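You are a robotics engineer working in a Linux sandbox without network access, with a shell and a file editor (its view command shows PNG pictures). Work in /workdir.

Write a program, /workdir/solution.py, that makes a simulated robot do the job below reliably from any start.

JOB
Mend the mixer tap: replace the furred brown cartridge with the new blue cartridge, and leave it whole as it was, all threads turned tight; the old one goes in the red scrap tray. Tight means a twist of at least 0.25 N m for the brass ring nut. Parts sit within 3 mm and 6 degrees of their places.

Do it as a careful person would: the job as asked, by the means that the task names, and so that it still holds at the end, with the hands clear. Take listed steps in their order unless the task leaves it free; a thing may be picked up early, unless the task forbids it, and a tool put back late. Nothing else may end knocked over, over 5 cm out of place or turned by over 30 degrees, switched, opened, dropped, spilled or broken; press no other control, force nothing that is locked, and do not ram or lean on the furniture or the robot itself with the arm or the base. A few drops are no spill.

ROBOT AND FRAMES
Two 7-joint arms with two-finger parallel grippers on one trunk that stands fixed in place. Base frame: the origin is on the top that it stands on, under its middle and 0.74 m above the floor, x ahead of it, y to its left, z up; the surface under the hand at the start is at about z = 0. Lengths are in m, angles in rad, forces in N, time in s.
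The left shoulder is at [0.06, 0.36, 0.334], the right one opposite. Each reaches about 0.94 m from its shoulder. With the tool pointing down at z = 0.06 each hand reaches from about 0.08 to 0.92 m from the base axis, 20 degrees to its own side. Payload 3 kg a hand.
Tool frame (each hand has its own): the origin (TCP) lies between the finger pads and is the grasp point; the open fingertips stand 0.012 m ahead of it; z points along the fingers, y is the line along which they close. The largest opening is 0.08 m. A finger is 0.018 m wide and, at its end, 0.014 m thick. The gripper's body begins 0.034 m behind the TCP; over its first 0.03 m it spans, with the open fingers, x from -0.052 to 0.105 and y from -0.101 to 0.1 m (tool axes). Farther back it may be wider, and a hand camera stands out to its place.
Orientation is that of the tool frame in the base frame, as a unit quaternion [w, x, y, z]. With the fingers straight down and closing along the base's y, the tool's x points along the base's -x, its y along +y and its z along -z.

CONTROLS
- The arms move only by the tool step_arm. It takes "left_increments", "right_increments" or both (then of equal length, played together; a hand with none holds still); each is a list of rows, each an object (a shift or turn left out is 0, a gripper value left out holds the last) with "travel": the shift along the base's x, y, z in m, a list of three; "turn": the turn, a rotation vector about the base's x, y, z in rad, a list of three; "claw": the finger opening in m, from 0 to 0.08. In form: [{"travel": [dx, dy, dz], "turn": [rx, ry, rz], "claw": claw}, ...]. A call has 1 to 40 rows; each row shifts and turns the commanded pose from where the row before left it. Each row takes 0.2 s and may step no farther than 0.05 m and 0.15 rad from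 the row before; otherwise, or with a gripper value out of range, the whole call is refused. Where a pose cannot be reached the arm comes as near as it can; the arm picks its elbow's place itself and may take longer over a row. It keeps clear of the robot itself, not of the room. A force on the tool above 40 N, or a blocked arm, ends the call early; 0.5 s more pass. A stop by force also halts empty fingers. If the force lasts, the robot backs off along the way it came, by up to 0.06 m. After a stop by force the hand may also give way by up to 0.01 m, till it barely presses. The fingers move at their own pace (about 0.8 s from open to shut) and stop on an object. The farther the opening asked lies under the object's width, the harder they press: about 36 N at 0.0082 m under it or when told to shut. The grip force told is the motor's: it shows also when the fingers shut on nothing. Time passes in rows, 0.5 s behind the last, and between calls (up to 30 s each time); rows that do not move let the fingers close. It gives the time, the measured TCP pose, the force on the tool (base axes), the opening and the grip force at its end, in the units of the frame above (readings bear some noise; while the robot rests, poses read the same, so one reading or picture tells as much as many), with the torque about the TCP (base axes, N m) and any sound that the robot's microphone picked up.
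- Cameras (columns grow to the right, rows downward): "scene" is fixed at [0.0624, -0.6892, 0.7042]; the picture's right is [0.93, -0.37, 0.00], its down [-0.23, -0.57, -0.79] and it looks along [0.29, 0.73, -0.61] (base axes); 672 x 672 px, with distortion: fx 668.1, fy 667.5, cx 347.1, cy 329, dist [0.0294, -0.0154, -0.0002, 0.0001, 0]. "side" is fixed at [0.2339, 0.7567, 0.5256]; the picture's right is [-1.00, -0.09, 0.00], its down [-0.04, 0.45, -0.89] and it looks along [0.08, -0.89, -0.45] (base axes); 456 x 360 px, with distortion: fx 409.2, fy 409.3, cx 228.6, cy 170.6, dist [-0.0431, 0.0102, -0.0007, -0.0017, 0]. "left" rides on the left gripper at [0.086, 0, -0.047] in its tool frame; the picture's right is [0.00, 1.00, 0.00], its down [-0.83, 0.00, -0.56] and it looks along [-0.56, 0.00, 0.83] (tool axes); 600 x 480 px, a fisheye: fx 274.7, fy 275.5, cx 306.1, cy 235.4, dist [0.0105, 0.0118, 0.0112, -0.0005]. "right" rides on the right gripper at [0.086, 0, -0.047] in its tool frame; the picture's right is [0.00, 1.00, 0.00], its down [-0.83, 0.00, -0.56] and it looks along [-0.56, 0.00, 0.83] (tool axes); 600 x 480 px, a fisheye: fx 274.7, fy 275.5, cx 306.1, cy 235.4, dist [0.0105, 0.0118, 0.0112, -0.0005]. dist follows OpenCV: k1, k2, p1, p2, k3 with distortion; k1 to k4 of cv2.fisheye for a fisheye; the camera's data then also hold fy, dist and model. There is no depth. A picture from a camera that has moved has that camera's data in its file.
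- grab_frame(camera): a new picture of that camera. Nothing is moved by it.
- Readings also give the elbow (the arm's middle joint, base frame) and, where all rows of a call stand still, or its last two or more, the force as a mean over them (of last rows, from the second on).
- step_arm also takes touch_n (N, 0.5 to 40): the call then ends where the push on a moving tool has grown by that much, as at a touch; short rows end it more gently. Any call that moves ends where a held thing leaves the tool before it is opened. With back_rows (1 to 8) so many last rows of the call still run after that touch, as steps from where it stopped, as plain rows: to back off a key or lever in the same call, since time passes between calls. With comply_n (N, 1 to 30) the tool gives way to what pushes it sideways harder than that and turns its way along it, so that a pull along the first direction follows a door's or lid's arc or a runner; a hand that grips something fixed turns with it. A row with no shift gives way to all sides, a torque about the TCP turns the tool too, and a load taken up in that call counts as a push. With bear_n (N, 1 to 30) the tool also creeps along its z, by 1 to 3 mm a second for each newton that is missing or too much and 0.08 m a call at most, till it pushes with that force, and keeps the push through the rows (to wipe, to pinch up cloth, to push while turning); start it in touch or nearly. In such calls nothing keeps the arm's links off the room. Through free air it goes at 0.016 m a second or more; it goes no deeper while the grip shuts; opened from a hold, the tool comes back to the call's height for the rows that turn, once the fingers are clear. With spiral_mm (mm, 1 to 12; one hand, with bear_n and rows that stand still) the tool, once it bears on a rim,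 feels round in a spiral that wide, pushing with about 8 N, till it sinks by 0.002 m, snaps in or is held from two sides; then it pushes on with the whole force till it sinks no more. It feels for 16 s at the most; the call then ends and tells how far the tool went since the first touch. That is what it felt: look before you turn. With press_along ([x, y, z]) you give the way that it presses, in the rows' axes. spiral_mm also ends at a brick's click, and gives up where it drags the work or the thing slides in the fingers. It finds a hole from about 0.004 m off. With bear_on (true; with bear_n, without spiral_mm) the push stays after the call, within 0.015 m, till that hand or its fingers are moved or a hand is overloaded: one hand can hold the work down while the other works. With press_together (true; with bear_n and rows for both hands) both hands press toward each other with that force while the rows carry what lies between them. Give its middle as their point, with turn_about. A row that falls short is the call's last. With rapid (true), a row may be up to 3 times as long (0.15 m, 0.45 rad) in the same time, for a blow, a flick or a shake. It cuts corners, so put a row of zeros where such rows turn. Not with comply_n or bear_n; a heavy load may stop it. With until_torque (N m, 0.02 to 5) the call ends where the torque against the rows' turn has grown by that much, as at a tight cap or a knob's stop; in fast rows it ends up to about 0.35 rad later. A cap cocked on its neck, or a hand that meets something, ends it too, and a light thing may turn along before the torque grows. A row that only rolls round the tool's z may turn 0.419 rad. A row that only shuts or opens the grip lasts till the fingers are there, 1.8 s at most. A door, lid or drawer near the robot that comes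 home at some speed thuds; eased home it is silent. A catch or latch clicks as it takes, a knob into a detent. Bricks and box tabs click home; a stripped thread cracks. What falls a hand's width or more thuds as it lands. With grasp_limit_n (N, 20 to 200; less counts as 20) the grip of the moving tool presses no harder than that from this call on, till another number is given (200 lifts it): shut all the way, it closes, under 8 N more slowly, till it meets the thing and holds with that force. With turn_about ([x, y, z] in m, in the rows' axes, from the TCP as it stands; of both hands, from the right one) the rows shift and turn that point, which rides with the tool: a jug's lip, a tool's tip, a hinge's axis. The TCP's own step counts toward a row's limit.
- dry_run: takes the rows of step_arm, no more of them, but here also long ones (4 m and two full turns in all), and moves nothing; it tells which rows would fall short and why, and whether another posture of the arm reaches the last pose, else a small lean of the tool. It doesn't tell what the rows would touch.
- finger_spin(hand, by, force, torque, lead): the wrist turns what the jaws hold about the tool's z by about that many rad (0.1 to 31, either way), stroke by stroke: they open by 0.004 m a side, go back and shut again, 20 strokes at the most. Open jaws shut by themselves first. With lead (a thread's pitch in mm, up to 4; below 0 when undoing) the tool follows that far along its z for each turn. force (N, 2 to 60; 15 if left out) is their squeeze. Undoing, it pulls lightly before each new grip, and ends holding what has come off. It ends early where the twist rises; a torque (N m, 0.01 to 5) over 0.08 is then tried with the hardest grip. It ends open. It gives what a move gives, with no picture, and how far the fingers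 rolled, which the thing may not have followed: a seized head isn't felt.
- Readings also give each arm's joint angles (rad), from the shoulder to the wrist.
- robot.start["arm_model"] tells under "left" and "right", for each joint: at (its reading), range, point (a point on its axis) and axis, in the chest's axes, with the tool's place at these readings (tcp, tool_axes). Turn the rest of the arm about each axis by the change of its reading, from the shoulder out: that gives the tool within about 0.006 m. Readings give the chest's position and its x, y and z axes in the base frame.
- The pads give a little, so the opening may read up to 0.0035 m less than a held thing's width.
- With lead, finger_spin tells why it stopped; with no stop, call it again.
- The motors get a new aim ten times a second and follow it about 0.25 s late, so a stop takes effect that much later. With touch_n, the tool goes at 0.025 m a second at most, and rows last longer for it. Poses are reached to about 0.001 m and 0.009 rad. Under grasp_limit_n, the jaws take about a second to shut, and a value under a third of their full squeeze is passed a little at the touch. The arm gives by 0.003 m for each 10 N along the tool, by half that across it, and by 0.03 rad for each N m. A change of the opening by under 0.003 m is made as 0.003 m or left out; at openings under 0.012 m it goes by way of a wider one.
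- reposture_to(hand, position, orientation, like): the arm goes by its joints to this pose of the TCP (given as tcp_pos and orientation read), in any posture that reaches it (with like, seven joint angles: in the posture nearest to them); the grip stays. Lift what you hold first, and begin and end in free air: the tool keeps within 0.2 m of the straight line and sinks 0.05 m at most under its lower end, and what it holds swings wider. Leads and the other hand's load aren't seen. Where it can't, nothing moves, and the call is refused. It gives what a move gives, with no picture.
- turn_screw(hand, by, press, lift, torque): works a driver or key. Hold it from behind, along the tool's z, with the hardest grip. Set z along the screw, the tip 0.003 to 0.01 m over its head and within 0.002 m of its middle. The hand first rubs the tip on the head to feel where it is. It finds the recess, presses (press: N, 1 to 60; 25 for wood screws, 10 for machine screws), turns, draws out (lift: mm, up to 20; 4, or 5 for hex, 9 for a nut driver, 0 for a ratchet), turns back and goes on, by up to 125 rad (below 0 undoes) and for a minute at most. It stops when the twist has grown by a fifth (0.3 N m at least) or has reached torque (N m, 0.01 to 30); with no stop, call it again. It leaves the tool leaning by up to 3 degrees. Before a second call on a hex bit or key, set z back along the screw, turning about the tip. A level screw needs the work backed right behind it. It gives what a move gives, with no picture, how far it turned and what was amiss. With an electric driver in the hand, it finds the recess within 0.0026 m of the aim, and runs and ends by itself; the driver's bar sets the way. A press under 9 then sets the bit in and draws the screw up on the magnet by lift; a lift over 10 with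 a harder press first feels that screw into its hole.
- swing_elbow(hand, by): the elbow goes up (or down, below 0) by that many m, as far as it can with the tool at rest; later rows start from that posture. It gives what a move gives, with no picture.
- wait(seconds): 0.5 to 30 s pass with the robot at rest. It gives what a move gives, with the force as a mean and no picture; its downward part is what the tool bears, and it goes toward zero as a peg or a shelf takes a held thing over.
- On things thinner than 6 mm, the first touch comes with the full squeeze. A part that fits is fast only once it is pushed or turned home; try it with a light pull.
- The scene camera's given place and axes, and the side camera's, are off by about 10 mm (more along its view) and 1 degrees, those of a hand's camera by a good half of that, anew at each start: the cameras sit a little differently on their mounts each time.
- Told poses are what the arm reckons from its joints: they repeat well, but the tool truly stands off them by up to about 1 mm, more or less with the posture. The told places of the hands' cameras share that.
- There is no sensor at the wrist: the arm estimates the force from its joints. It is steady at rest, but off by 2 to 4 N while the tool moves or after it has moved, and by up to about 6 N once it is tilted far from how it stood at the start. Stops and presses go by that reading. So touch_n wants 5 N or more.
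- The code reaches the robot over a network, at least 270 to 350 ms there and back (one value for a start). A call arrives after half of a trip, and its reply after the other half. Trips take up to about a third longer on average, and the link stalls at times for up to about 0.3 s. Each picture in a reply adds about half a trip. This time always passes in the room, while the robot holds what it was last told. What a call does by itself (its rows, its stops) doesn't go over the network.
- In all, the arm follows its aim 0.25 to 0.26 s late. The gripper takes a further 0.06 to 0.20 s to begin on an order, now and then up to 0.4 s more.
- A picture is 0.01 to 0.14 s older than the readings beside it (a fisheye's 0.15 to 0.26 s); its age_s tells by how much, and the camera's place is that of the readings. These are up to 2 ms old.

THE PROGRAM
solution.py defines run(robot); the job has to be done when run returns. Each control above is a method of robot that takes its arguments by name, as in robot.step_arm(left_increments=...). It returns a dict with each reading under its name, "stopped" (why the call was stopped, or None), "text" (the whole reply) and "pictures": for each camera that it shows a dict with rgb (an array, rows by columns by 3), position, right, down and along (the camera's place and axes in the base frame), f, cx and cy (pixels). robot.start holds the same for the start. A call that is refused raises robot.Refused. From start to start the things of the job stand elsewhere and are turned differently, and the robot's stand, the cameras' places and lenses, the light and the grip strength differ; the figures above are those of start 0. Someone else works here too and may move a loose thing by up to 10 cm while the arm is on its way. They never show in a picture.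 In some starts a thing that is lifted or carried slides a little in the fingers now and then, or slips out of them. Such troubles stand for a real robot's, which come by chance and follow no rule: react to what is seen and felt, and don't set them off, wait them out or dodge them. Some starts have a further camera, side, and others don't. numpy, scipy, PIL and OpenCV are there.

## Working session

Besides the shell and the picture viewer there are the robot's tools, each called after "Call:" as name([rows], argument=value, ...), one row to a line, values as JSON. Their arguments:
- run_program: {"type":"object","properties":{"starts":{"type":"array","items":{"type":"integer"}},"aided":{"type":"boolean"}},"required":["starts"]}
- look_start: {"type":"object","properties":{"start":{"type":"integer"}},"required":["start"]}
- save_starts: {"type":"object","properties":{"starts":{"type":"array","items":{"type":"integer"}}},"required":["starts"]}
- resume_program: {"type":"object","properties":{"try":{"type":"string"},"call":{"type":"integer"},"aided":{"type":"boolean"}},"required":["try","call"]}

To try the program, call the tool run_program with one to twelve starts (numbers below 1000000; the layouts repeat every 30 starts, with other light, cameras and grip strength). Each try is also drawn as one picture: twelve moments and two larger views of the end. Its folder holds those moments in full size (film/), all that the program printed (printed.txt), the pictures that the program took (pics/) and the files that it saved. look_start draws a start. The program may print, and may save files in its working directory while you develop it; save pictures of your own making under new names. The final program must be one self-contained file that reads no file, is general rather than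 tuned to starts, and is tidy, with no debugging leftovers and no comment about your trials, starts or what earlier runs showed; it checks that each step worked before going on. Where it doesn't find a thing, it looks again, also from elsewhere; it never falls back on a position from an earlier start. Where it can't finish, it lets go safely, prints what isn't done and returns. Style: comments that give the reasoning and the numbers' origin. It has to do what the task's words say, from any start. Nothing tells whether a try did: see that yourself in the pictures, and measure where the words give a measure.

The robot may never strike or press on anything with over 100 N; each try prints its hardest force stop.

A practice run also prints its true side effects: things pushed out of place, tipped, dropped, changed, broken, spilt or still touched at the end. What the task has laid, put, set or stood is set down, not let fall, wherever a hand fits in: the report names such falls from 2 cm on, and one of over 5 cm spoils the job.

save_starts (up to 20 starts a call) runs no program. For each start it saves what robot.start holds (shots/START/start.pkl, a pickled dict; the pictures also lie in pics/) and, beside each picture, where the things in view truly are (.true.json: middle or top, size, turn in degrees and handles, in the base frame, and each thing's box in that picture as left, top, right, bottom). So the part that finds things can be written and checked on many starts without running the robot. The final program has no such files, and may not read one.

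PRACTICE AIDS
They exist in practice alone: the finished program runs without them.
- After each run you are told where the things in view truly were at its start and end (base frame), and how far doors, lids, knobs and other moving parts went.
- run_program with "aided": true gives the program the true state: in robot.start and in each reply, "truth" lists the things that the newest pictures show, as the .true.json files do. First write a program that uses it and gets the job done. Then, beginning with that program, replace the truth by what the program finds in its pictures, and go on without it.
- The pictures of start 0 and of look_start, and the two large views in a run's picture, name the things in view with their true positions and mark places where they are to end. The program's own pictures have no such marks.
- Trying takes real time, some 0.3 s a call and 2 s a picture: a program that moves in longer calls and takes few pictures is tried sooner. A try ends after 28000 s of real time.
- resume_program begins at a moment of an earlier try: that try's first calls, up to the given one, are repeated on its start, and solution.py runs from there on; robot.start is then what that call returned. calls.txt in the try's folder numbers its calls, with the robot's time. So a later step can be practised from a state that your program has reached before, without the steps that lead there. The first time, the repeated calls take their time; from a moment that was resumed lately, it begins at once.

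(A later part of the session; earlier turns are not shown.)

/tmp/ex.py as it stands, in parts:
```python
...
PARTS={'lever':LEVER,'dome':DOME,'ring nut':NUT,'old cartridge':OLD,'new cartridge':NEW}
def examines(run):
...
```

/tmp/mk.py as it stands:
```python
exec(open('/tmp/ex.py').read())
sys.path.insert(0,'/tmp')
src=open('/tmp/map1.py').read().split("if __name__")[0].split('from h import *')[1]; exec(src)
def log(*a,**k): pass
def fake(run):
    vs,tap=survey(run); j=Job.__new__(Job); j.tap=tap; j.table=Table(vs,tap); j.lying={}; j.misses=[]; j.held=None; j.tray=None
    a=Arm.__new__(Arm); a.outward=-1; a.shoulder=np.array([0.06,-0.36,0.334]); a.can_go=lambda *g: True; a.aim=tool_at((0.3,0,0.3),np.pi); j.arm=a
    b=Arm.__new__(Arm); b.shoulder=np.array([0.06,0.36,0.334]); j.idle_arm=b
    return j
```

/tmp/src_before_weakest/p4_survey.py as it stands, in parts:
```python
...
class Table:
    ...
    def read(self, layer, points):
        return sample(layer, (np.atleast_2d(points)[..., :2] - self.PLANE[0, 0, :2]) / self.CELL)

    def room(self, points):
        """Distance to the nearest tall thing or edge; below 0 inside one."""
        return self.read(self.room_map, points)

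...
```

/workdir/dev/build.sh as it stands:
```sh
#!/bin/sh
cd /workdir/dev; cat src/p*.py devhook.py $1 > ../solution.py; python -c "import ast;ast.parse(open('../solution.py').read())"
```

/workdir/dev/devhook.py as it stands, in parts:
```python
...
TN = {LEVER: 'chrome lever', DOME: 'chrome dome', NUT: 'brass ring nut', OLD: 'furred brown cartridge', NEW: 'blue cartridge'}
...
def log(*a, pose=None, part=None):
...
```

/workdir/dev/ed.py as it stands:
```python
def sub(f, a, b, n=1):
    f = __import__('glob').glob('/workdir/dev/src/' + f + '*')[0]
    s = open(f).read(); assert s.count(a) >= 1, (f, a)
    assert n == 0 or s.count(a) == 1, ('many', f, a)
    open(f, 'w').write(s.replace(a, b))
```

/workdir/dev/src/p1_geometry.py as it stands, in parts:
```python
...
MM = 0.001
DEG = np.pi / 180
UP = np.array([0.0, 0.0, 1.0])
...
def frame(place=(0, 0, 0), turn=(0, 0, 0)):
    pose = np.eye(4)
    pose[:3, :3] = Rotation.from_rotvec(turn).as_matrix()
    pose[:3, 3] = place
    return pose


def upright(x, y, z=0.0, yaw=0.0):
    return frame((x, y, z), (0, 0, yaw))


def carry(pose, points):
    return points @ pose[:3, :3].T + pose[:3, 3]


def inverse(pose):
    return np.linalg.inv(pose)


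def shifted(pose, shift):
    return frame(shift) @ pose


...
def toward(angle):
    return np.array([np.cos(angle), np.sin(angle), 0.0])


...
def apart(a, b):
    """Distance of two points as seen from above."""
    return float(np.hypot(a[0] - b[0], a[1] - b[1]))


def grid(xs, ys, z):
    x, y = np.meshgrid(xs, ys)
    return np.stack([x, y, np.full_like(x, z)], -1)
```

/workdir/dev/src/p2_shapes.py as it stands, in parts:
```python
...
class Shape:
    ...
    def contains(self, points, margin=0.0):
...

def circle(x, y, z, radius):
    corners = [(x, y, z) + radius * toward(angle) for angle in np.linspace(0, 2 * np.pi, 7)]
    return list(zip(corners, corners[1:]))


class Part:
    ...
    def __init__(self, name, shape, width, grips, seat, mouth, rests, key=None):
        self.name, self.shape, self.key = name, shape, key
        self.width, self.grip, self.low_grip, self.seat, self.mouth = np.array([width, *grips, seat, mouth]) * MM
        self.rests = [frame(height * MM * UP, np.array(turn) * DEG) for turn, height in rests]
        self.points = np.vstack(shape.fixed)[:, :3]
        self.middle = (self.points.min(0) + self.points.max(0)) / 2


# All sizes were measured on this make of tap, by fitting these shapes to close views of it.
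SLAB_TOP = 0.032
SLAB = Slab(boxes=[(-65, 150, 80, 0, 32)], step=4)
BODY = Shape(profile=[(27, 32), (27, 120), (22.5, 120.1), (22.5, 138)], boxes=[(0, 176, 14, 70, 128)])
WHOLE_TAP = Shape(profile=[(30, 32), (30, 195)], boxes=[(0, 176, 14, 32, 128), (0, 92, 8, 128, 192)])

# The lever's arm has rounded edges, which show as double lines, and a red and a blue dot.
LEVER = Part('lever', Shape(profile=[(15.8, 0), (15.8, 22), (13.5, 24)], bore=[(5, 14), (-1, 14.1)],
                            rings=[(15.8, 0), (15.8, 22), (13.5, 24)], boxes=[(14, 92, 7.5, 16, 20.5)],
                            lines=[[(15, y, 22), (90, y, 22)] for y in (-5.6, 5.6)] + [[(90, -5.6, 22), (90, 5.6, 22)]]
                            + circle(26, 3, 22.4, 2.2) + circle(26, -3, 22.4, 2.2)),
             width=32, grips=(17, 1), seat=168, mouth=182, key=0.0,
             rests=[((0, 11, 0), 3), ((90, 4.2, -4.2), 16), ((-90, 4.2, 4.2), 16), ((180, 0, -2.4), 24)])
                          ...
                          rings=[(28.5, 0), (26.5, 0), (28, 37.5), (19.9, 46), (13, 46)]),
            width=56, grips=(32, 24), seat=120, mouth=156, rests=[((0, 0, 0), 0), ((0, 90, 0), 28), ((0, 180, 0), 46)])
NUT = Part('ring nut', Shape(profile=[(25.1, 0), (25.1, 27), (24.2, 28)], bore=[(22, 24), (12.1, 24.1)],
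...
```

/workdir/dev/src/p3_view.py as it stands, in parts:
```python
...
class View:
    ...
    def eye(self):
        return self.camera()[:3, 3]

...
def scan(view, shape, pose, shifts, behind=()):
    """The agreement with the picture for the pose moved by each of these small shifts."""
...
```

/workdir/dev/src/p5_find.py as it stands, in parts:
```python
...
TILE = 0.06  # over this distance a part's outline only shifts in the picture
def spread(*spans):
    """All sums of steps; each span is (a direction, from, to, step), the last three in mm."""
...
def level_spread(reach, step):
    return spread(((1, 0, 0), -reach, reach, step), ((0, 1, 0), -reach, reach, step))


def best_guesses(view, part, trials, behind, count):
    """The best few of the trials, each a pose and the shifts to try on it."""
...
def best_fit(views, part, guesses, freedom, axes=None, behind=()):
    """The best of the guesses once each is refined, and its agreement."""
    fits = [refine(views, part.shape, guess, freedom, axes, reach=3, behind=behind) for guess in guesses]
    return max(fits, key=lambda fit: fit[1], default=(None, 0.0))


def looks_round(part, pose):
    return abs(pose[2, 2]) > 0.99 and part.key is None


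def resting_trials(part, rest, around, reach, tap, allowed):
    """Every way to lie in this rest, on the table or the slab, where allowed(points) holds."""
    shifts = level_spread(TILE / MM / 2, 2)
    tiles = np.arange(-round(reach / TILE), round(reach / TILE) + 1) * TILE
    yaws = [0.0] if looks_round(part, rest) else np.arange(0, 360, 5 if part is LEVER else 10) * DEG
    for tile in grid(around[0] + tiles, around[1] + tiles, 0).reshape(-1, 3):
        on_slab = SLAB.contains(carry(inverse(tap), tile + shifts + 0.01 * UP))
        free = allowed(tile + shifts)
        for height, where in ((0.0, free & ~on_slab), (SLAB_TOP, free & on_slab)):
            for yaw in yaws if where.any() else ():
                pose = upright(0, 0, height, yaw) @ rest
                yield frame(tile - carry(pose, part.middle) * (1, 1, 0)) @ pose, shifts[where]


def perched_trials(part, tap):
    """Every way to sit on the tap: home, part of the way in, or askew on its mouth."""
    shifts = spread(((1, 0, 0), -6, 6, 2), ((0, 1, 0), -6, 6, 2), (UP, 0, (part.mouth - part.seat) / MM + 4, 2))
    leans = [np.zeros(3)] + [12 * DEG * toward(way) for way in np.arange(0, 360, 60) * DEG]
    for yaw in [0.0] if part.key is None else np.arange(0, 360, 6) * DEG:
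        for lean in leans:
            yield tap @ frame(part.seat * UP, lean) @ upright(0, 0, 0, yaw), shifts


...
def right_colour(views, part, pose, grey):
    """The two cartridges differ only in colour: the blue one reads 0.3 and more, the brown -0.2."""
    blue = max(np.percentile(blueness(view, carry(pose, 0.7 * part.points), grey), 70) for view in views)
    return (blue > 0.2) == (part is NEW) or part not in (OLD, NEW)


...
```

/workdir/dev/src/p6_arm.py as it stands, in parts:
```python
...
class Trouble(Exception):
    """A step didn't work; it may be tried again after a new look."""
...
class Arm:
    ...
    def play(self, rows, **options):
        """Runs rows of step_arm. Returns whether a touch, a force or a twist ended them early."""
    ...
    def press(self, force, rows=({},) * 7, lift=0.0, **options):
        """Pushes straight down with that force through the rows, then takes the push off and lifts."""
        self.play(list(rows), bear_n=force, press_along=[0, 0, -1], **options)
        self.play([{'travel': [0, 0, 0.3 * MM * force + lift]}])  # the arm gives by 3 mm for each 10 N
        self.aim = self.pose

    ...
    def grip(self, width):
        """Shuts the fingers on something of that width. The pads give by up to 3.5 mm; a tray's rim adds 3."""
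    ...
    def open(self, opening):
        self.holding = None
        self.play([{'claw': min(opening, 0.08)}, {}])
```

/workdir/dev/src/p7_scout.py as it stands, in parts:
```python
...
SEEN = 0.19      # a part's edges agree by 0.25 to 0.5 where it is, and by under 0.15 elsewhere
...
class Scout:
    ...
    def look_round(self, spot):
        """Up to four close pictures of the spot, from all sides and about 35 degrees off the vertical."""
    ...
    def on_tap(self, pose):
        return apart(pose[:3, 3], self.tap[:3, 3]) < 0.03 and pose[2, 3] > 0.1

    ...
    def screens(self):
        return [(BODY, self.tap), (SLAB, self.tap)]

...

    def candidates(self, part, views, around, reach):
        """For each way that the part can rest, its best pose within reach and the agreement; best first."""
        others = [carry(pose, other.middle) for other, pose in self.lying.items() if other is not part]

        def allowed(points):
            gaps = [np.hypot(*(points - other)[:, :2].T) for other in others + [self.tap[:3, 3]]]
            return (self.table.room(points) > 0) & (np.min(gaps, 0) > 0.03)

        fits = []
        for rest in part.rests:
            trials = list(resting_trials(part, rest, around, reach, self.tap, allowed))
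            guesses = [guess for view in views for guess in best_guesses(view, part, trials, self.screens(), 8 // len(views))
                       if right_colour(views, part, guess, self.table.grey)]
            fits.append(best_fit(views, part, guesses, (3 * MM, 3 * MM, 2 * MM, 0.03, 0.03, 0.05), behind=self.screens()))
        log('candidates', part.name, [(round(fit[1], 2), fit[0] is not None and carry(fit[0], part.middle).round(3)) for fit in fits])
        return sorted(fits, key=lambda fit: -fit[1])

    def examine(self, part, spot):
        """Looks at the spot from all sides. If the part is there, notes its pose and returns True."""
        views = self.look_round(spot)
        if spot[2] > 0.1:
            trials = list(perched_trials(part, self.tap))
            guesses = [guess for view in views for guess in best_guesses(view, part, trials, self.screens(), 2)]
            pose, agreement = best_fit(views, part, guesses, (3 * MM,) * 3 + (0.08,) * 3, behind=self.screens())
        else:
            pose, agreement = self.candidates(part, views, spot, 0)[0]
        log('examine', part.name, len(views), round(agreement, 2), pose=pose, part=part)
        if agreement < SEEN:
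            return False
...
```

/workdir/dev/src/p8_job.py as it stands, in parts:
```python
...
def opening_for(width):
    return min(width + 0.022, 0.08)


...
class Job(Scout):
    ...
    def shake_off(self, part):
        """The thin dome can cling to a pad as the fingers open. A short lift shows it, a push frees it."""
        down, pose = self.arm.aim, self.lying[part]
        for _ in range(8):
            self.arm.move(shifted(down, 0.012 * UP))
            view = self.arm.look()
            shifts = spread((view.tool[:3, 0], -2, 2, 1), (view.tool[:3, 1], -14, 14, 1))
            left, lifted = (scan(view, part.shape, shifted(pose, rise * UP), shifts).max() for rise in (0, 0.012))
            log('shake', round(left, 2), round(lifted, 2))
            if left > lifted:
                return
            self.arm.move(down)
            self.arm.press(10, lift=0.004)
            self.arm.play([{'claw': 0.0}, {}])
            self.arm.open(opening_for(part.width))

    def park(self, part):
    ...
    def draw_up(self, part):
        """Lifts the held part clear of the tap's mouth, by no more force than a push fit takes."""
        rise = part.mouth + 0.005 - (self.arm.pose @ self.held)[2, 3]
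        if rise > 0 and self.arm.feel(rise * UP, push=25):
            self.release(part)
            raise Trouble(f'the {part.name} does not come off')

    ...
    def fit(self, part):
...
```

```bash
cd /workdir/dev; cp -r src /tmp/src_before_leans; python - <<'EOF'
from ed import sub
sub('p2', """        self.rests = [frame(height * MM * UP, np.array(turn) * DEG) for turn, height in rests]
        self.points = np.vstack(shape.fixed)[:, :3]
        self.middle = (self.points.min(0) + self.points.max(0)) / 2
""", """        self.rests = [frame(height * MM * UP, np.array(turn) * DEG) for turn, height in rests]
        self.points = np.vstack(shape.fixed)[:, :3]
        self.middle = (self.points.min(0) + self.points.max(0)) / 2
        # Propped up on a rim or an edge, it is pitched from one of its rests, with one end on the top.
        pitched = [frame(turn=(0, pitch * DEG, 0)) @ rest for rest in self.rests for pitch in (-36, -24, -12, 12, 24, 36)]
        self.leans = [shifted(pose, -self.lowest(pose) * UP) for pose in pitched]

    def lowest(self, pose):
        return carry(pose, self.points)[:, 2].min()
""")
sub('p2', """def circle(x, y, z, radius):
    corners = [(x, y, z) + radius * toward(angle) for angle in np.linspace(0, 2 * np.pi, 7)]
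""", """def polygon(x, y, z, radius, sides):
    corners = [(x, y, z) + radius * toward(angle + np.pi / sides) for angle in np.linspace(0, 2 * np.pi, sides + 1)]
""")
sub('p2', "# The lever's arm has rounded edges, which show as double lines, and a red and a blue dot.", "# The lever's arm has rounded edges, which show as double lines, and two dots; its hub has a square socket.")
sub('p2', "+ circle(26, 3, 22.4, 2.2) + circle(26, -3, 22.4, 2.2)),", "+ polygon(26, 3, 22.4, 2.2, 6) + polygon(26, -3, 22.4, 2.2, 6) + polygon(0, 0, 0, 7.2, 4)),")
sub('p2', "width=56, grips=(32, 24)", "width=56, grips=(36, 24)")

sub('p5', '''def resting_trials(part, rest, around, reach, tap, allowed):
    """Every way to lie in this rest, on the table or the slab, where allowed(points) holds."""
    shifts = level_spread(TILE / MM / 2, 2)
    tiles = np.arange(-round(reach / TILE), round(reach / TILE) + 1) * TILE
    yaws = [0.0] if looks_round(part, rest) else np.arange(0, 360, 5 if part is LEVER else 10) * DEG
    for tile in grid(around[0] + tiles, around[1] + tiles, 0).reshape(-1, 3):
        on_slab = SLAB.contains(carry(inverse(tap), tile + shifts + 0.01 * UP))
        free = allowed(tile + shifts)
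        for height, where in ((0.0, free & ~on_slab), (SLAB_TOP, free & on_slab)):
            for yaw in yaws if where.any() else ():
                pose = upright(0, 0, height, yaw) @ rest
                yield frame(tile - carry(pose, part.middle) * (1, 1, 0)) @ pose, shifts[where]


def perched_trials(part, tap):
    """Every way to sit on the tap: home, part of the way in, or askew on its mouth."""
    shifts = spread(((1, 0, 0), -6, 6, 2), ((0, 1, 0), -6, 6, 2), (UP, 0, (part.mouth - part.seat) / MM + 4, 2))
    leans = [np.zeros(3)] + [12 * DEG * toward(way) for way in np.arange(0, 360, 60) * DEG]
    for yaw in [0.0] if part.key is None else np.arange(0, 360, 6) * DEG:
        for lean in leans:
            yield tap @ frame(part.seat * UP, lean) @ upright(0, 0, 0, yaw), shifts
''', '''def all_round(part, rests):
    """These rests in all the turns about the vertical that look different."""
    yaws = np.arange(0, 360, 5 if part is LEVER else 10) * DEG
    return [upright(0, 0, 0, yaw) @ rest for rest in rests for yaw in yaws[:1 if looks_round(part, rest) else None]]


def resting_trials(part, rests, around, reach, tap, allowed):
    """Every way to lie in these rests, on the table or the slab, where allowed(points) holds."""
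    shifts = level_spread(TILE / MM / 2, 2)
    tiles = np.arange(-round(reach / TILE), round(reach / TILE) + 1) * TILE
    for tile in grid(around[0] + tiles, around[1] + tiles, 0).reshape(-1, 3):
        on_slab = SLAB.contains(carry(inverse(tap), tile + shifts + 0.01 * UP))
        free = allowed(tile + shifts)
        for height, where in ((0.0, free & (~on_slab | (rests is part.leans))), (SLAB_TOP, free & on_slab)):
            for pose in all_round(part, rests) if where.any() else ():
                yield shifted(pose, tile + height * UP - carry(pose, part.middle) * (1, 1, 0)), shifts[where]


def seated_trials(part, tap):
    """Every way to sit on the tap: home, part of the way in, or cocked on its mouth."""
    shifts = spread(((1, 0, 0), -6, 6, 2), ((0, 1, 0), -6, 6, 2), (UP, 0, (part.mouth - part.seat) / MM + 4, 2))
    leans = [np.zeros(3)] + [12 * DEG * toward(way) for way in np.arange(0, 360, 60) * DEG]
    for yaw in [0.0] if part.key is None else np.arange(0, 360, 6) * DEG:
        for lean in leans:
            yield tap @ frame(part.seat * UP, lean) @ upright(0, 0, 0, yaw), shifts


def tumbled_trials(part, tap):
    """Every way to lie across the tap's mouth (at 0.138 m) or to hang from its stem (0.182 m)."""
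    shifts = level_spread(24, 2)
    for pose, height in itertools.product(all_round(part, part.rests + part.leans), np.arange(0.145, 0.2, 0.01)):
        yield shifted(pose, tap[:3, 3] + height * UP - carry(pose, part.middle)), shifts


def at_best_distance(views, view, part, pose, behind):
    """One view tells the direction to a part; the others tell how far along that line it is."""
    ray = carry(pose, part.middle) - view.eye()
    shifts = spread((ray / np.linalg.norm(ray), -14, 14, 1))
    return shifted(pose, shifts[sum(scan(other, part.shape, pose, shifts, behind) for other in views).argmax()])
''')

sub('p7', '''    def candidates(self, part, views, around, reach):
        """For each way that the part can rest, its best pose within reach and the agreement; best first."""
        others = [carry(pose, other.middle) for other, pose in self.lying.items() if other is not part]

        def allowed(points):
            gaps = [np.hypot(*(points - other)[:, :2].T) for other in others + [self.tap[:3, 3]]]
            return (self.table.room(points) > 0) & (np.min(gaps, 0) > 0.03)

        fits = []
        for rest in part.rests:
            trials = list(resting_trials(part, rest, around, reach, self.tap, allowed))
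            guesses = [guess for view in views for guess in best_guesses(view, part, trials, self.screens(), 8 // len(views))
                       if right_colour(views, part, guess, self.table.grey)]
            fits.append(best_fit(views, part, guesses, (3 * MM, 3 * MM, 2 * MM, 0.03, 0.03, 0.05), behind=self.screens()))
        log('candidates', part.name, [(round(fit[1], 2), fit[0] is not None and carry(fit[0], part.middle).round(3)) for fit in fits])
        return sorted(fits, key=lambda fit: -fit[1])

    def examine(self, part, spot):
        """Looks at the spot from all sides. If the part is there, notes its pose and returns True."""
        views = self.look_round(spot)
        if spot[2] > 0.1:
            trials = list(perched_trials(part, self.tap))
            guesses = [guess for view in views for guess in best_guesses(view, part, trials, self.screens(), 2)]
            pose, agreement = best_fit(views, part, guesses, (3 * MM,) * 3 + (0.08,) * 3, behind=self.screens())
        else:
            pose, agreement = self.candidates(part, views, spot, 0)[0]
        log('examine', part.name, len(views), round(agreement, 2), pose=pose, part=part)
''', '''    def open_ground(self, part):
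        """A test of points: whether the part could lie there, in the arm's reach."""
        others = [carry(pose, other.middle) for other, pose in self.lying.items() if other is not part] + [self.tap[:3, 3]]
        return lambda points: ((self.table.room(points) > 0) & (np.hypot(*(points - self.arm.shoulder)[:, :2].T) < 0.85)
                               & np.all([np.hypot(*(points - other)[:, :2].T) > 0.03 for other in others], 0))

    def best_trial(self, part, views, trials, level=False):
        """Pose and agreement of the trial that suits the views best. level: the trials' height and lean are sure."""
        trials, behind = list(trials), self.screens()
        guesses = [guess if level else at_best_distance(views, view, part, guess, behind) for view in views
                   for guess in best_guesses(view, part, trials, behind, 8 // len(views) + 2 * (not level))]
        freedom = (3 * MM, 3 * MM, 2 * MM, 0.03, 0.03, 0.05) if level else (3 * MM,) * 3 + (0.08,) * 3
        return best_fit(views, part, [guess for guess in guesses if right_colour(views, part, guess, self.table.grey)],
                        freedom, behind=behind)

    def candidates(self, part, views, around, reach):
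        """For each way that the part can rest, its best pose within reach and the agreement; best first."""
        fits = [self.best_trial(part, views, resting_trials(part, [rest], around, reach, self.tap, self.open_ground(part)), True)
                for rest in part.rests]
        log('candidates', part.name, [(round(float(fit[1]), 2), fit[0] is not None and carry(fit[0], part.middle).round(3).tolist()) for fit in fits])
        return sorted(fits, key=lambda fit: -fit[1])

    def examine(self, part, spot):
        """Looks at the spot from all sides. If the part is there, notes its pose and returns True."""
        views = self.look_round(spot)
        if spot[2] > 0.1:
            pose, agreement = self.best_trial(part, views, seated_trials(part, self.tap))
            odd_trials = tumbled_trials(part, self.tap)
        else:
            pose, agreement = self.candidates(part, views, spot, 0)[0]
            odd_trials = resting_trials(part, part.leans, spot, 0, self.tap, self.open_ground(part))
        if agreement < 1.5 * SEEN:
            odd = self.best_trial(part, views, odd_trials)
            log('odd', round(agreement, 2), round(odd[1], 2), pose=odd[0], part=part)
            if odd[1] > 1.2 * max(agreement, SEEN):  # among so many trials, some fit a little by chance
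                pose, agreement = odd
        log('examine', part.name, len(views), round(agreement, 2), pose=pose, part=part)
''')
sub('p7', "return apart(pose[:3, 3], self.tap[:3, 3]) < 0.03 and pose[2, 3] > 0.1", "return apart(pose[:3, 3], self.tap[:3, 3]) < 0.04 and pose[2, 3] > 0.1")
sub('p8', "rise = part.mouth + 0.005 - (self.arm.pose @ self.held)[2, 3]", "rise = part.mouth + 0.006 - part.lowest(self.arm.pose @ self.held)")
sub('p8', '''        """The thin dome can cling to a pad as the fingers open. A short lift shows it, a push frees it."""
        down, pose = self.arm.aim, self.lying[part]
        for _ in range(8):''', '''        """The thin dome can cling to a pad as the fingers open. A short lift shows it, a rub frees it."""
        down, pose = self.arm.aim, self.lying[part]
        rub = [{}] * 3 + [{'travel': (way * 3 * MM * down[:3, 0] * (1, 1, 0)).tolist()} for way in [1] * 4 + [-1] * 4]
        for _ in range(5):''')
sub('p8', '''            self.arm.press(10, lift=0.004)
            self.arm.play([{'claw': 0.0}, {}])
            self.arm.open(opening_for(part.width))
''', '''            self.arm.press(10, rub, lift=0.004)
''')
EOF
cat /tmp/ex.py
```

```text
"""dataset of examine calls"""
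import sys, re; sys.path.insert(0,'/workdir/dev')
from h import *
PARTS={'lever':LEVER,'dome':DOME,'ring nut':NUT,'old cartridge':OLD,'new cartridge':NEW}
def examines(run):
    out=[]; pics=[]
    for line in open('/workdir/runs/'+run+'/log.txt'):
        if line.startswith('@'): pics.append(line.split()[1])
        m=re.match(r'# examine (.*?) (\d) ([-\d.]+) at \[(.*?)\] tilt (\d+)(?: ERR \[(.*?)\])?',line)
        if m:
            n=int(m[2]); err=m[6] and np.linalg.norm(np.array(m[6].split(),float))
            out.append(dict(run=run,part=m[1],pics=pics[-n:],score=float(m[3]),at=np.array(m[4].split(),float),tilt=int(m[5]),err=err))
    return out
```

```bash
cd /workdir/dev; python - <<'EOF'
from ed import sub
sub('p5', "((0.0, free & (~on_slab | (rests is part.leans))), (SLAB_TOP, free & on_slab))", "((0.0, free & ~on_slab), (SLAB_TOP, free & on_slab))")
sub('p8', '''            self.arm.press(10, rub, lift=0.004)
''', '''            self.arm.press(10, rub, lift=0.004)
        self.arm.grip(part.width)
        self.held = inverse(down) @ self.lying.pop(part)
        raise Trouble(f'the {part.name} clings to a finger')
''')
EOF
cat > /tmp/t4.py <<'EOF'
import time
exec(open('/tmp/mk.py').read())
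L=[]
def log(*a,pose=None,part=None):
    if a[0]=='odd': L.append('odd %.2f %.2f'%a[1:3])
    if a[0]=='examine': L.append('final %.2f'%a[3])
runs=sys.argv[1:]
for run in runs:
    exs=examines(run)
    if not exs: continue
    j=fake(run); seen=0; neg=0
    for e in exs:
        part=PARTS[e['part']]; views=[ld('/workdir/runs/%s/%s.pkl'%(run,p)) for p in e['pics']]
        T=next((v.truth[TN[part]] for v in views if TN[part] in v.truth),None)
        there = T is not None and apart(T['centre'],e['at'])<0.05
        if e['score']>0.29 and there: continue
        if not there:
            neg+=1
            if neg>2: continue
        else:
            seen+=1
            if seen>4: continue
        j.look_round=lambda spot: views; j.lying={}; L.clear(); t=time.time()
        tv=ld(sorted(glob.glob('/workdir/runs/%s/002*.pkl'%run))[0])
        ok=j.examine(part,e['at'])
        r=''
        if ok and T: p=j.lying[part]; r='err %s tilt %.0f/%s'%(((carry(p,part.middle)-T['centre'])*1000).round(),np.arccos(min(p[2,2],1))/DEG,T['tilt'])
        print(run,e['pics'][0][:3],e['part'],len(views),'z%.2f'%e['at'][2],'there' if there else 'absent','old %.2f'%e['score'],L,ok,r,'%.0fs'%(time.time()-t),flush=True)
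EOF
export OMP_NUM_THREADS=1; (timeout 560 python /tmp/t4.py 028_start60 028_start65 028_start70 028_start71 028_start77 028_start66 028_start69 027_start45 027_start61 > /tmp/o1.txt 2>&1 &) ; timeout 560 python /tmp/t4.py 027_start43 027_start48 027_start47 027_start49 > /tmp/o2.txt 2>&1; cat /tmp/o1.txt /tmp/o2.txt
```

```text
Traceback (most recent call last):
  File "/tmp/t4.py", line 25, in <module>
    ok=j.examine(part,e['at'])
  File "/workdir/dev/src/p7_scout.py", line 238, in examine
    log('odd', round(agreement, 2), round(odd[1], 2), pose=odd[0], part=part)
    ~~~^^^^^^^^^^^^^^^^^^^^^^^^^^^^^^^^^^^^^^^^^^^^^^^^^^^^^^^^^^^^^^^^^^^^^^
TypeError: log() got an unexpected keyword argument 'pose'
Traceback (most recent call last):
  File "/tmp/t4.py", line 25, in <module>
    ok=j.examine(part,e['at'])
  File "/workdir/dev/src/p7_scout.py", line 238, in examine
    log('odd', round(agreement, 2), round(odd[1], 2), pose=odd[0], part=part)
    ~~~^^^^^^^^^^^^^^^^^^^^^^^^^^^^^^^^^^^^^^^^^^^^^^^^^^^^^^^^^^^^^^^^^^^^^^
TypeError: log() got an unexpected keyword argument 'pose'
```

```bash
cd /workdir/dev; sed -i 's/^runs=sys.argv\[1:\]/import h; h.log=log\nruns=sys.argv[1:]/' /tmp/t4.py; export OMP_NUM_THREADS=1; (timeout 1500 python /tmp/t4.py 028_start60 028_start65 028_start70 028_start71 028_start77 028_start66 028_start69 027_start45 027_start61 > /tmp/o1.txt 2>&1 &) ; timeout 1500 python /tmp/t4.py 027_start43 027_start48 027_start47 027_start49 > /tmp/o2.txt 2>&1; sleep 5; cat /tmp/o1.txt /tmp/o2.txt
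```

```text
Still running in the background as job /tmp/bash_jobs.1000/2bf553d9ac36 (pid 7879).
```

```bash
cat /tmp/o1.txt /tmp/o2.txt; pgrep -f t4.py
```

```text
028_start60 024 old cartridge 4 z0.15 there old 0.05 ['odd 0.05 0.29', 'final 0.29'] True err [ 1.  1. -1.] tilt 81/80 48s
028_start60 030 old cartridge 4 z0.05 absent old 0.05 ['odd 0.05 0.05', 'final 0.05'] False  13s
028_start60 035 old cartridge 4 z0.05 there old 0.04 ['odd 0.04 0.06', 'final 0.04'] False  12s
028_start60 039 old cartridge 4 z0.07 absent old 0.05 ['odd 0.05 0.06', 'final 0.05'] False  8s
028_start60 082 old cartridge 4 z0.15 there old 0.04 ['odd 0.06 0.30', 'final 0.30'] True err [ 1.  1. -1.] tilt 81/80 49s
028_start60 137 old cartridge 4 z0.14 there old 0.04 ['odd 0.06 0.30', 'final 0.30'] True err [ 1.  1. -1.] tilt 81/80 49s
028_start65 056 ring nut 2 z0.01 there old 0.22 ['odd 0.22 0.15', 'final 0.22'] True err [ 0.  0. -1.] tilt 179/180 8s
028_start70 059 dome 4 z0.03 there old 0.25 ['odd 0.25 0.10', 'final 0.25'] True err [ 1. -1.  0.] tilt 89/90 19s
027_start45 022 ring nut 4 z0.15 absent old 0.05 ['odd 0.06 0.06', 'final 0.06'] False  67s
027_start45 038 old cartridge 4 z0.15 there old 0.28 ['odd 0.28 0.28', 'final 0.28'] True err [ 3. -2. -0.] tilt 0/0 53s
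027_start61 038 new cartridge 4 z0.15 absent old 0.03 ['odd 0.00 0.00', 'final 0.00'] False  59s
027_start61 051 new cartridge 4 z0.02 there old 0.29 ['final 0.29'] True err [-1. -1. -0.] tilt 91/90 3s
027_start61 065 new cartridge 4 z0.02 there old 0.27 ['odd 0.27 0.30', 'final 0.27'] True err [-1.  0. -1.] tilt 91/90 15s
027_start61 073 new cartridge 4 z0.02 there old 0.29 ['final 0.29'] True err [-0.  1.  0.] tilt 90/90 3s
027_start61 089 new cartridge 4 z0.02 there old 0.27 ['odd 0.27 0.27', 'final 0.27'] True err [-0.  2.  1.] tilt 89/90 15s
027_start43 024 dome 4 z0.15 there old 0.08 ['odd 0.09 0.30', 'final 0.30'] True err [-0.  0. -1.] tilt 36/36 68s
027_start43 029 dome 4 z0.06 absent old 0.04 ['odd 0.04 0.06', 'final 0.04'] False  20s
027_start43 033 dome 4 z0.06 absent old 0.03 ['odd 0.03 0.06', 'final 0.03'] False  20s
027_start43 094 dome 4 z0.15 there old 0.08 ['odd 0.12 0.31', 'final 0.31'] True err [-0.  0. -2.] tilt 36/36 67s
027_start48 014 lever 4 z0.19 absent old 0.03 ['odd 0.04 0.06', 'final 0.04'] False  242s
027_start48 019 lever 2 z0.01 absent old 0.10 ['odd 0.12 0.15', 'final 0.12'] False  20s
027_start48 026 lever 4 z0.01 there old 0.09 ['odd 0.10 0.35', 'final 0.35'] True err [ 1.  0. -1.] tilt 159/159 66s
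027_start48 040 lever 4 z0.01 there old 0.11 ['odd 0.11 0.36', 'final 0.36'] True err [ 0.  0. -1.] tilt 160/159 65s
027_start48 053 lever 4 z0.01 there old 0.10 ['odd 0.10 0.33', 'final 0.33'] True err [ 0.  0. -1.] tilt 160/159 62s
027_start48 092 lever 4 z0.01 there old 0.08 ['odd 0.10 0.35', 'final 0.35'] True err [ 0.  0. -1.] tilt 159/159 60s
027_start47 015 lever 4 z0.20 absent old 0.02 ['odd 0.05 0.09', 'final 0.05'] False  238s
027_start47 020 lever 3 z0.05 there old 0.12 ['odd 0.13 0.14', 'final 0.13'] False  20s
027_start47 023 lever 1 z0.04 there old 0.25 ['odd 0.25 0.28', 'final 0.25'] True err [-2.  3. -2.] tilt 178/179 8s
027_start47 025 lever 3 z0.04 there old 0.14 ['odd 0.14 0.14', 'final 0.14'] False  20s
027_start47 029 lever 3 z0.04 there old 0.17 ['odd 0.17 0.17', 'final 0.17'] False  20s
027_start47 036 lever 4 z0.01 absent old 0.02 ['odd 0.03 0.03', 'final 0.03'] False  60s
```

```bash
cd /workdir/dev; python - <<'EOF'
from ed import sub
sub('p7', """        freedom = (3 * MM, 3 * MM, 2 * MM, 0.03, 0.03, 0.05) if level else (3 * MM,) * 3 + (0.08,) * 3
""", """        rise = 2 * MM * (len(views) > 1)  # as onto a tray's floor; one view can't tell that
        freedom = (3 * MM, 3 * MM, rise, 0.03, 0.03, 0.05) if level else (3 * MM,) * 3 + (0.08,) * 3
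""")
EOF
./build.sh d5.py
```

```text
(no output)
```

Call:
run_program(starts=[60,67,65,72,73,74,75,76,78,79,90,91], aided=true)

```text
start 60: the program ran to its end; ended at 616 s after 397 calls; force stops 0; side effects: none; picture: runs/032_start60/film.png
truly, at the start (base frame, m): spare mixer tap middle [0.251, -0.028, 0.069], turned -116.0 degrees; blue cartridge middle [0.246, 0.225, 0.039], turned -90.0 degrees; chrome dome middle [0.275, 0.021, 0.143], turned -116.0 degrees; chrome lever middle [0.258, -0.013, 0.18], turned -116.0 degrees; tap scrap top [0.246, -0.278, 0.004], turned -70.0 degrees; mixer tap leaflet middle [0.512, 0.168, 0.133], turned -84.0 degrees; white spares tray middle [0.248, 0.225, 0.007], turned -90.0 degrees
truly, at the end (base frame, m): spare mixer tap middle [0.251, -0.028, 0.069], turned -116.0 degrees; blue cartridge middle [0.274, 0.022, 0.147], turned -116.0 degrees; chrome dome middle [0.275, 0.021, 0.143], turned -80.0 degrees; chrome lever middle [0.258, -0.013, 0.18], turned -116.0 degrees; furred brown cartridge middle [0.275, -0.269, 0.039], turned 29.0 degrees; tap scrap top [0.246, -0.278, 0.004], turned -70.0 degrees; red scrap tray middle [0.246, -0.278, 0.013], turned -70.0 degrees; folded teal t-shirt middle [0.083, 0.771, 0.03], turned -89.0 degrees; folded teal t-shirt middle [0.089, 0.776, 0.01], turned -91.0 degrees
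The tap is mended.

start 67: the program ran to its end; ended at 592 s after 364 calls; force stops 0; side effects: none; picture: runs/032_start67/film.png
truly, at the start (base frame, m): spare mixer tap middle [0.302, -0.021, 0.069], turned -80.0 degrees; blue cartridge middle [0.346, 0.225, 0.039], turned -90.0 degrees; chrome dome middle [0.293, 0.033, 0.143], turned -80.0 degrees; chrome lever middle [0.3, -0.005, 0.18], turned -80.0 degrees; tap scrap top [0.331, -0.267, 0.004], turned -90.0 degrees; mixer tap leaflet middle [0.609, 0.216, 0.133], turned -86.0 degrees
truly, at the end (base frame, m): spare mixer tap middle [0.302, -0.021, 0.069], turned -80.0 degrees; blue cartridge middle [0.292, 0.032, 0.147], turned -80.0 degrees; chrome dome middle [0.293, 0.033, 0.143], turned -77.0 degrees; chrome lever middle [0.3, -0.005, 0.18], turned -80.0 degrees; furred brown cartridge middle [0.332, -0.268, 0.039], turned -60.0 degrees; tap scrap top [0.331, -0.267, 0.004], turned -90.0 degrees; red scrap tray middle [0.331, -0.267, 0.013], turned -90.0 degrees; folded teal t-shirt middle [0.183, 0.771, 0.03], turned -89.0 degrees; folded teal t-shirt middle [0.189, 0.776, 0.01], turned -91.0 degrees
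The tap is mended.

start 65: the program ran to its end; ended at 699 s after 338 calls; force stops 0; side effects: tap old was dropped, not set down; picture: runs/032_start65/film.png
truly, at the start (base frame, m): spare mixer tap middle [0.279, 0.046, 0.069], turned -107.0 degrees; blue cartridge middle [0.246, 0.275, 0.039], turned -90.0 degrees; chrome dome middle [0.295, 0.098, 0.143], turned -107.0 degrees; chrome lever middle [0.284, 0.062, 0.18], turned -107.0 degrees; tap scrap top [0.317, -0.225, 0.004], turned -116.0 degrees; mixer tap leaflet middle [0.517, 0.247, 0.133], turned -93.0 degrees
truly, at the end (base frame, m): spare mixer tap middle [0.279, 0.046, 0.069], turned -107.0 degrees; blue cartridge middle [0.246, 0.275, 0.039], turned -90.0 degrees; brass ring nut middle [0.381, -0.381, 0.014], turned -108.0 degrees; chrome dome middle [0.451, -0.3, 0.023], turned -120.0 degrees; chrome lever middle [0.411, -0.14, 0.008], turned 165.0 degrees; furred brown cartridge middle [0.356, 0.237, 0.018], turned 150.0 degrees; tap scrap top [0.317, -0.225, 0.004], turned -116.0 degrees; mixer tap leaflet middle [0.517, 0.247, 0.133], turned -93.0 degrees; white spares tray middle [0.248, 0.275, 0.007], turned -90.0 degrees; folded teal t-shirt middle [0.083, 0.821, 0.03], turned -89.0 degrees; folded teal t-shirt middle [0.089, 0.826, 0.01], turned -91.0 degrees; wooden linen tray middle [0.408, 0.865, 0.015], turned -90.0 degrees
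Setback: the part slipped out of the fingers.
Setback: the old cartridge is out of reach.
Setback: the old cartridge is out of reach.
Setback: the old cartridge is out of reach.
Setback: the old cartridge is out of reach.
Setback: the old cartridge is out of reach.
Setback: the old cartridge is out of reach.
Setback: the old cartridge is out of reach.
Giving up: trying again has not helped. Not done: put the old cartridge in the red tray; fit the new cartridge; screw the ring nut tight; fit the dome; fit the lever; see that the old cartridge is still in the tray.

start 72: the program ran to its end; ended at 575 s after 357 calls; force stops 1, the hardest at 42 N; side effects: none; picture: runs/032_start72/film.png
truly, at the start (base frame, m): spare mixer tap middle [0.314, -0.066, 0.069], turned -90.0 degrees; blue cartridge middle [0.296, 0.175, 0.039], turned -90.0 degrees; chrome dome middle [0.314, -0.011, 0.143], turned -90.0 degrees; chrome lever middle [0.314, -0.049, 0.18], turned -90.0 degrees; tap scrap top [0.291, -0.282, 0.004], turned -98.0 degrees; mixer tap leaflet middle [0.532, 0.135, 0.133], turned -91.0 degrees; white spares tray middle [0.298, 0.175, 0.007], turned -90.0 degrees
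truly, at the end (base frame, m): spare mixer tap middle [0.314, -0.066, 0.069], turned -90.0 degrees; blue cartridge middle [0.312, -0.011, 0.147], turned -90.0 degrees; chrome dome middle [0.314, -0.011, 0.143], turned -82.0 degrees; chrome lever middle [0.314, -0.049, 0.18], turned -90.0 degrees; furred brown cartridge middle [0.292, -0.283, 0.039], turned -105.0 degrees; tap scrap top [0.291, -0.282, 0.004], turned -98.0 degrees; red scrap tray middle [0.291, -0.282, 0.013], turned -98.0 degrees; folded teal t-shirt middle [0.133, 0.721, 0.03], turned -89.0 degrees; folded teal t-shirt middle [0.139, 0.726, 0.01], turned -91.0 degrees
The tap is mended.

start 73: the program ran to its end; ended at 647 s after 409 calls; force stops 0; side effects: none; picture: runs/032_start73/film.png
truly, at the start (base frame, m): spare mixer tap middle [0.333, 0.005, 0.069], turned -137.0 degrees; blue cartridge middle [0.346, 0.275, 0.039], turned -90.0 degrees; chrome dome middle [0.373, 0.042, 0.143], turned -137.0 degrees; chrome lever middle [0.345, 0.017, 0.18], turned -137.0 degrees; tap scrap top [0.343, -0.238, 0.004], turned -86.0 degrees; mixer tap leaflet middle [0.608, 0.241, 0.133], turned -88.0 degrees; white spares tray middle [0.348, 0.275, 0.007], turned -90.0 degrees; red scrap tray middle [0.343, -0.238, 0.013], turned -86.0 degrees
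truly, at the end (base frame, m): spare mixer tap middle [0.333, 0.005, 0.069], turned -137.0 degrees; blue cartridge middle [0.372, 0.043, 0.147], turned -137.0 degrees; chrome dome middle [0.373, 0.042, 0.143], turned -79.0 degrees; chrome lever middle [0.345, 0.017, 0.18], turned -137.0 degrees; furred brown cartridge middle [0.342, -0.24, 0.039], turned 1.0 degrees; tap scrap top [0.343, -0.238, 0.004], turned -86.0 degrees; red scrap tray middle [0.343, -0.238, 0.013], turned -86.0 degrees; folded teal t-shirt middle [0.183, 0.821, 0.03], turned -89.0 degrees; folded teal t-shirt middle [0.189, 0.826, 0.01], turned -91.0 degrees
Setback: the part slipped out of the fingers.
The tap is mended.

start 74: the program ran to its end; ended at 858 s after 364 calls; force stops 0; side effects: tap old was dropped, not set down; picture: runs/032_start74/film.png
truly, at the start (base frame, m): spare mixer tap middle [0.232, 0.066, 0.069], turned -100.0 degrees; blue cartridge middle [0.296, 0.275, 0.039], turned -90.0 degrees; chrome dome middle [0.242, 0.12, 0.143], turned -100.0 degrees; chrome lever middle [0.235, 0.083, 0.18], turned -100.0 degrees; tap scrap top [0.302, -0.202, 0.004], turned -83.0 degrees; mixer tap leaflet middle [0.556, 0.226, 0.133], turned -97.0 degrees
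truly, at the end (base frame, m): spare mixer tap middle [0.232, 0.066, 0.069], turned -100.0 degrees; blue cartridge middle [0.296, 0.275, 0.039], turned -90.0 degrees; brass ring nut middle [0.52, -0.35, 0.014], turned -107.0 degrees; chrome dome middle [0.439, -0.279, 0.023], turned -124.0 degrees; chrome lever middle [0.421, -0.141, 0.008], turned 135.0 degrees; furred brown cartridge middle [0.023, 0.091, 0.016], turned 140.0 degrees; tap scrap top [0.302, -0.202, 0.004], turned -83.0 degrees; red scrap tray middle [0.302, -0.202, 0.013], turned -83.0 degrees; folded teal t-shirt middle [0.133, 0.821, 0.03], turned -89.0 degrees; folded teal t-shirt middle [0.139, 0.826, 0.01], turned -91.0 degrees
Setback: the hand met something on its way.
Setback: the part slipped out of the fingers.
Giving up: the old cartridge was not found. Not done: put the old cartridge in the red tray; fit the new cartridge; screw the ring nut tight; fit the dome; fit the lever; see that the old cartridge is still in the tray.

start 75: the program ran to its end; ended at 414 s after 212 calls; force stops 0; side effects: none; picture: runs/032_start75/film.png
truly, at the start (base frame, m): spare mixer tap middle [0.319, -0.11, 0.069], turned -123.0 degrees; blue cartridge middle [0.296, 0.125, 0.039], turned -90.0 degrees; chrome dome middle [0.349, -0.064, 0.143], turned -123.0 degrees; chrome lever middle [0.328, -0.096, 0.18], turned -123.0 degrees; tap scrap top [0.31, -0.406, 0.004], turned -92.0 degrees; mixer tap leaflet middle [0.58, 0.058, 0.133], turned -89.0 degrees; red scrap tray middle [0.31, -0.406, 0.013], turned -92.0 degrees
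truly, at the end (base frame, m): spare mixer tap middle [0.319, -0.11, 0.069], turned -123.0 degrees; blue cartridge middle [0.296, 0.125, 0.039], turned -90.0 degrees; brass ring nut middle [0.349, -0.064, 0.142], turned -123.0 degrees; chrome dome middle [0.406, -0.674, 0.028], turned 169.0 degrees; chrome lever middle [0.415, -0.328, 0.008], turned 150.0 degrees; furred brown cartridge middle [0.347, -0.063, 0.147], turned -123.0 degrees; tap scrap top [0.31, -0.406, 0.004], turned -92.0 degrees; red scrap tray middle [0.31, -0.406, 0.013], turned -92.0 degrees
Setback: the part slipped out of the fingers.
Setback: the part slipped out of the fingers.
Setback: the dome is out of reach.
Setback: the dome is out of reach.
Setback: the dome is out of reach.
Setback: the dome is out of reach.
Setback: the dome is out of reach.
Setback: the dome is out of reach.
Giving up: trying again has not helped. Not done: take off the dome; unscrew the ring nut; put the old cartridge in the red tray; fit the new cartridge; screw the ring nut tight; fit the dome; fit the lever; see that the old cartridge is still in the tray.

start 76: the program ran to its end; ended at 616 s after 357 calls; force stops 0; side effects: none; picture: runs/032_start76/film.png
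truly, at the start (base frame, m): spare mixer tap middle [0.25, 0.093, 0.069], turned -79.0 degrees; blue cartridge middle [0.346, 0.325, 0.039], turned -90.0 degrees; chrome dome middle [0.239, 0.146, 0.143], turned -79.0 degrees; chrome lever middle [0.247, 0.109, 0.18], turned -79.0 degrees; tap scrap top [0.363, -0.2, 0.004], turned -112.0 degrees; mixer tap leaflet middle [0.608, 0.273, 0.133], turned -85.0 degrees; white spares tray middle [0.348, 0.325, 0.007], turned -90.0 degrees; red scrap tray middle [0.363, -0.2, 0.013], turned -112.0 degrees
truly, at the end (base frame, m): spare mixer tap middle [0.25, 0.093, 0.069], turned -79.0 degrees; blue cartridge middle [0.237, 0.146, 0.147], turned -79.0 degrees; chrome dome middle [0.239, 0.146, 0.143], turned -69.0 degrees; chrome lever middle [0.247, 0.109, 0.18], turned -78.0 degrees; furred brown cartridge middle [0.363, -0.2, 0.039], turned -89.0 degrees; tap scrap top [0.363, -0.2, 0.004], turned -112.0 degrees; red scrap tray middle [0.363, -0.2, 0.013], turned -112.0 degrees; folded teal t-shirt middle [0.183, 0.871, 0.03], turned -89.0 degrees; folded teal t-shirt middle [0.189, 0.877, 0.01], turned -91.0 degrees
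The tap is mended.

start 78: the program ran to its end; ended at 605 s after 372 calls; force stops 0; side effects: none; picture: runs/032_start78/film.png
truly, at the start (base frame, m): spare mixer tap middle [0.26, -0.02, 0.069], turned -63.0 degrees; blue cartridge middle [0.246, 0.225, 0.039], turned -90.0 degrees; chrome dome middle [0.235, 0.028, 0.143], turned -63.0 degrees; chrome lever middle [0.252, -0.006, 0.18], turned -63.0 degrees; tap scrap top [0.264, -0.307, 0.004], turned -76.0 degrees; mixer tap leaflet middle [0.531, 0.218, 0.133], turned -89.0 degrees; white spares tray middle [0.248, 0.225, 0.007], turned -90.0 degrees; red scrap tray middle [0.264, -0.307, 0.013], turned -76.0 degrees
truly, at the end (base frame, m): spare mixer tap middle [0.259, -0.02, 0.069], turned -63.0 degrees; blue cartridge middle [0.232, 0.027, 0.147], turned -62.0 degrees; chrome dome middle [0.234, 0.028, 0.143], turned -79.0 degrees; chrome lever middle [0.252, -0.006, 0.18], turned -62.0 degrees; furred brown cartridge middle [0.287, -0.303, 0.039], turned -60.0 degrees; tap scrap top [0.264, -0.307, 0.004], turned -76.0 degrees; red scrap tray middle [0.264, -0.307, 0.013], turned -76.0 degrees; folded teal t-shirt middle [0.083, 0.771, 0.03], turned -89.0 degrees; folded teal t-shirt middle [0.089, 0.776, 0.01], turned -91.0 degrees
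The tap is mended.

start 79: the program ran to its end; ended at 611 s after 369 calls; force stops 0; side effects: none; picture: runs/032_start79/film.png
truly, at the start (base frame, m): spare mixer tap middle [0.259, 0.052, 0.069], turned -118.0 degrees; blue cartridge middle [0.296, 0.275, 0.039], turned -90.0 degrees; chrome dome middle [0.284, 0.101, 0.143], turned -118.0 degrees; chrome lever middle [0.266, 0.067, 0.18], turned -118.0 degrees; tap scrap top [0.308, -0.231, 0.004], turned -74.0 degrees; mixer tap leaflet middle [0.539, 0.187, 0.133], turned -95.0 degrees; red scrap tray middle [0.308, -0.231, 0.013], turned -74.0 degrees
truly, at the end (base frame, m): spare mixer tap middle [0.259, 0.052, 0.069], turned -118.0 degrees; blue cartridge middle [0.283, 0.102, 0.147], turned -118.0 degrees; chrome dome middle [0.284, 0.101, 0.143], turned -72.0 degrees; chrome lever middle [0.267, 0.067, 0.18], turned -118.0 degrees; furred brown cartridge middle [0.308, -0.232, 0.039], turned 0.0 degrees; tap scrap top [0.308, -0.231, 0.004], turned -74.0 degrees; red scrap tray middle [0.308, -0.231, 0.013], turned -74.0 degrees; folded teal t-shirt middle [0.133, 0.821, 0.03], turned -89.0 degrees; folded teal t-shirt middle [0.139, 0.826, 0.01], turned -91.0 degrees
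The tap is mended.

start 90: the program ran to its end; ended at 1010 s after 574 calls; force stops 0; side effects: none; picture: runs/032_start90/film.png
truly, at the start (base frame, m): spare mixer tap middle [0.251, -0.028, 0.069], turned -116.0 degrees; blue cartridge middle [0.246, 0.225, 0.039], turned -90.0 degrees; chrome dome middle [0.275, 0.021, 0.143], turned -116.0 degrees; chrome lever middle [0.258, -0.013, 0.18], turned -116.0 degrees; tap scrap top [0.246, -0.278, 0.004], turned -70.0 degrees; mixer tap leaflet middle [0.512, 0.168, 0.133], turned -84.0 degrees; white spares tray middle [0.248, 0.225, 0.007], turned -90.0 degrees
truly, at the end (base frame, m): spare mixer tap middle [0.251, -0.028, 0.069], turned -116.0 degrees; blue cartridge middle [0.274, 0.022, 0.147], turned -116.0 degrees; chrome dome middle [0.275, 0.021, 0.143], turned -80.0 degrees; chrome lever middle [0.258, -0.013, 0.18], turned -116.0 degrees; furred brown cartridge middle [0.276, -0.269, 0.039], turned 30.0 degrees; tap scrap top [0.246, -0.278, 0.004], turned -70.0 degrees; red scrap tray middle [0.246, -0.278, 0.013], turned -70.0 degrees; folded teal t-shirt middle [0.083, 0.771, 0.03], turned -89.0 degrees; folded teal t-shirt middle [0.089, 0.776, 0.01], turned -91.0 degrees
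Setback: the part slipped out of the fingers.
Setback: the part slipped out of the fingers.
Setback: the part slipped out of the fingers.
Setback: the part slipped out of the fingers.
The tap is mended.

start 91: the program ran to its end; ended at 594 s after 361 calls; force stops 1, the hardest at 40 N; side effects: none; picture: runs/032_start91/film.png
truly, at the start (base frame, m): spare mixer tap middle [0.379, -0.044, 0.069], turned -81.0 degrees; blue cartridge middle [0.346, 0.225, 0.039], turned -90.0 degrees; chrome dome middle [0.37, 0.01, 0.143], turned -81.0 degrees; chrome lever middle [0.376, -0.027, 0.18], turned -81.0 degrees; tap scrap top [0.389, -0.286, 0.004], turned -84.0 degrees; mixer tap leaflet middle [0.622, 0.225, 0.133], turned -88.0 degrees; white spares tray middle [0.348, 0.225, 0.007], turned -90.0 degrees
truly, at the end (base frame, m): spare mixer tap middle [0.379, -0.044, 0.069], turned -81.0 degrees; blue cartridge middle [0.369, 0.011, 0.147], turned -81.0 degrees; chrome dome middle [0.37, 0.01, 0.143], turned -86.0 degrees; chrome lever middle [0.376, -0.027, 0.18], turned -81.0 degrees; furred brown cartridge middle [0.389, -0.286, 0.039], turned -60.0 degrees; tap scrap top [0.389, -0.286, 0.004], turned -84.0 degrees; red scrap tray middle [0.389, -0.286, 0.013], turned -84.0 degrees; folded teal t-shirt middle [0.183, 0.771, 0.03], turned -89.0 degrees; folded teal t-shirt middle [0.189, 0.776, 0.01], turned -91.0 degrees
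The tap is mended.
```

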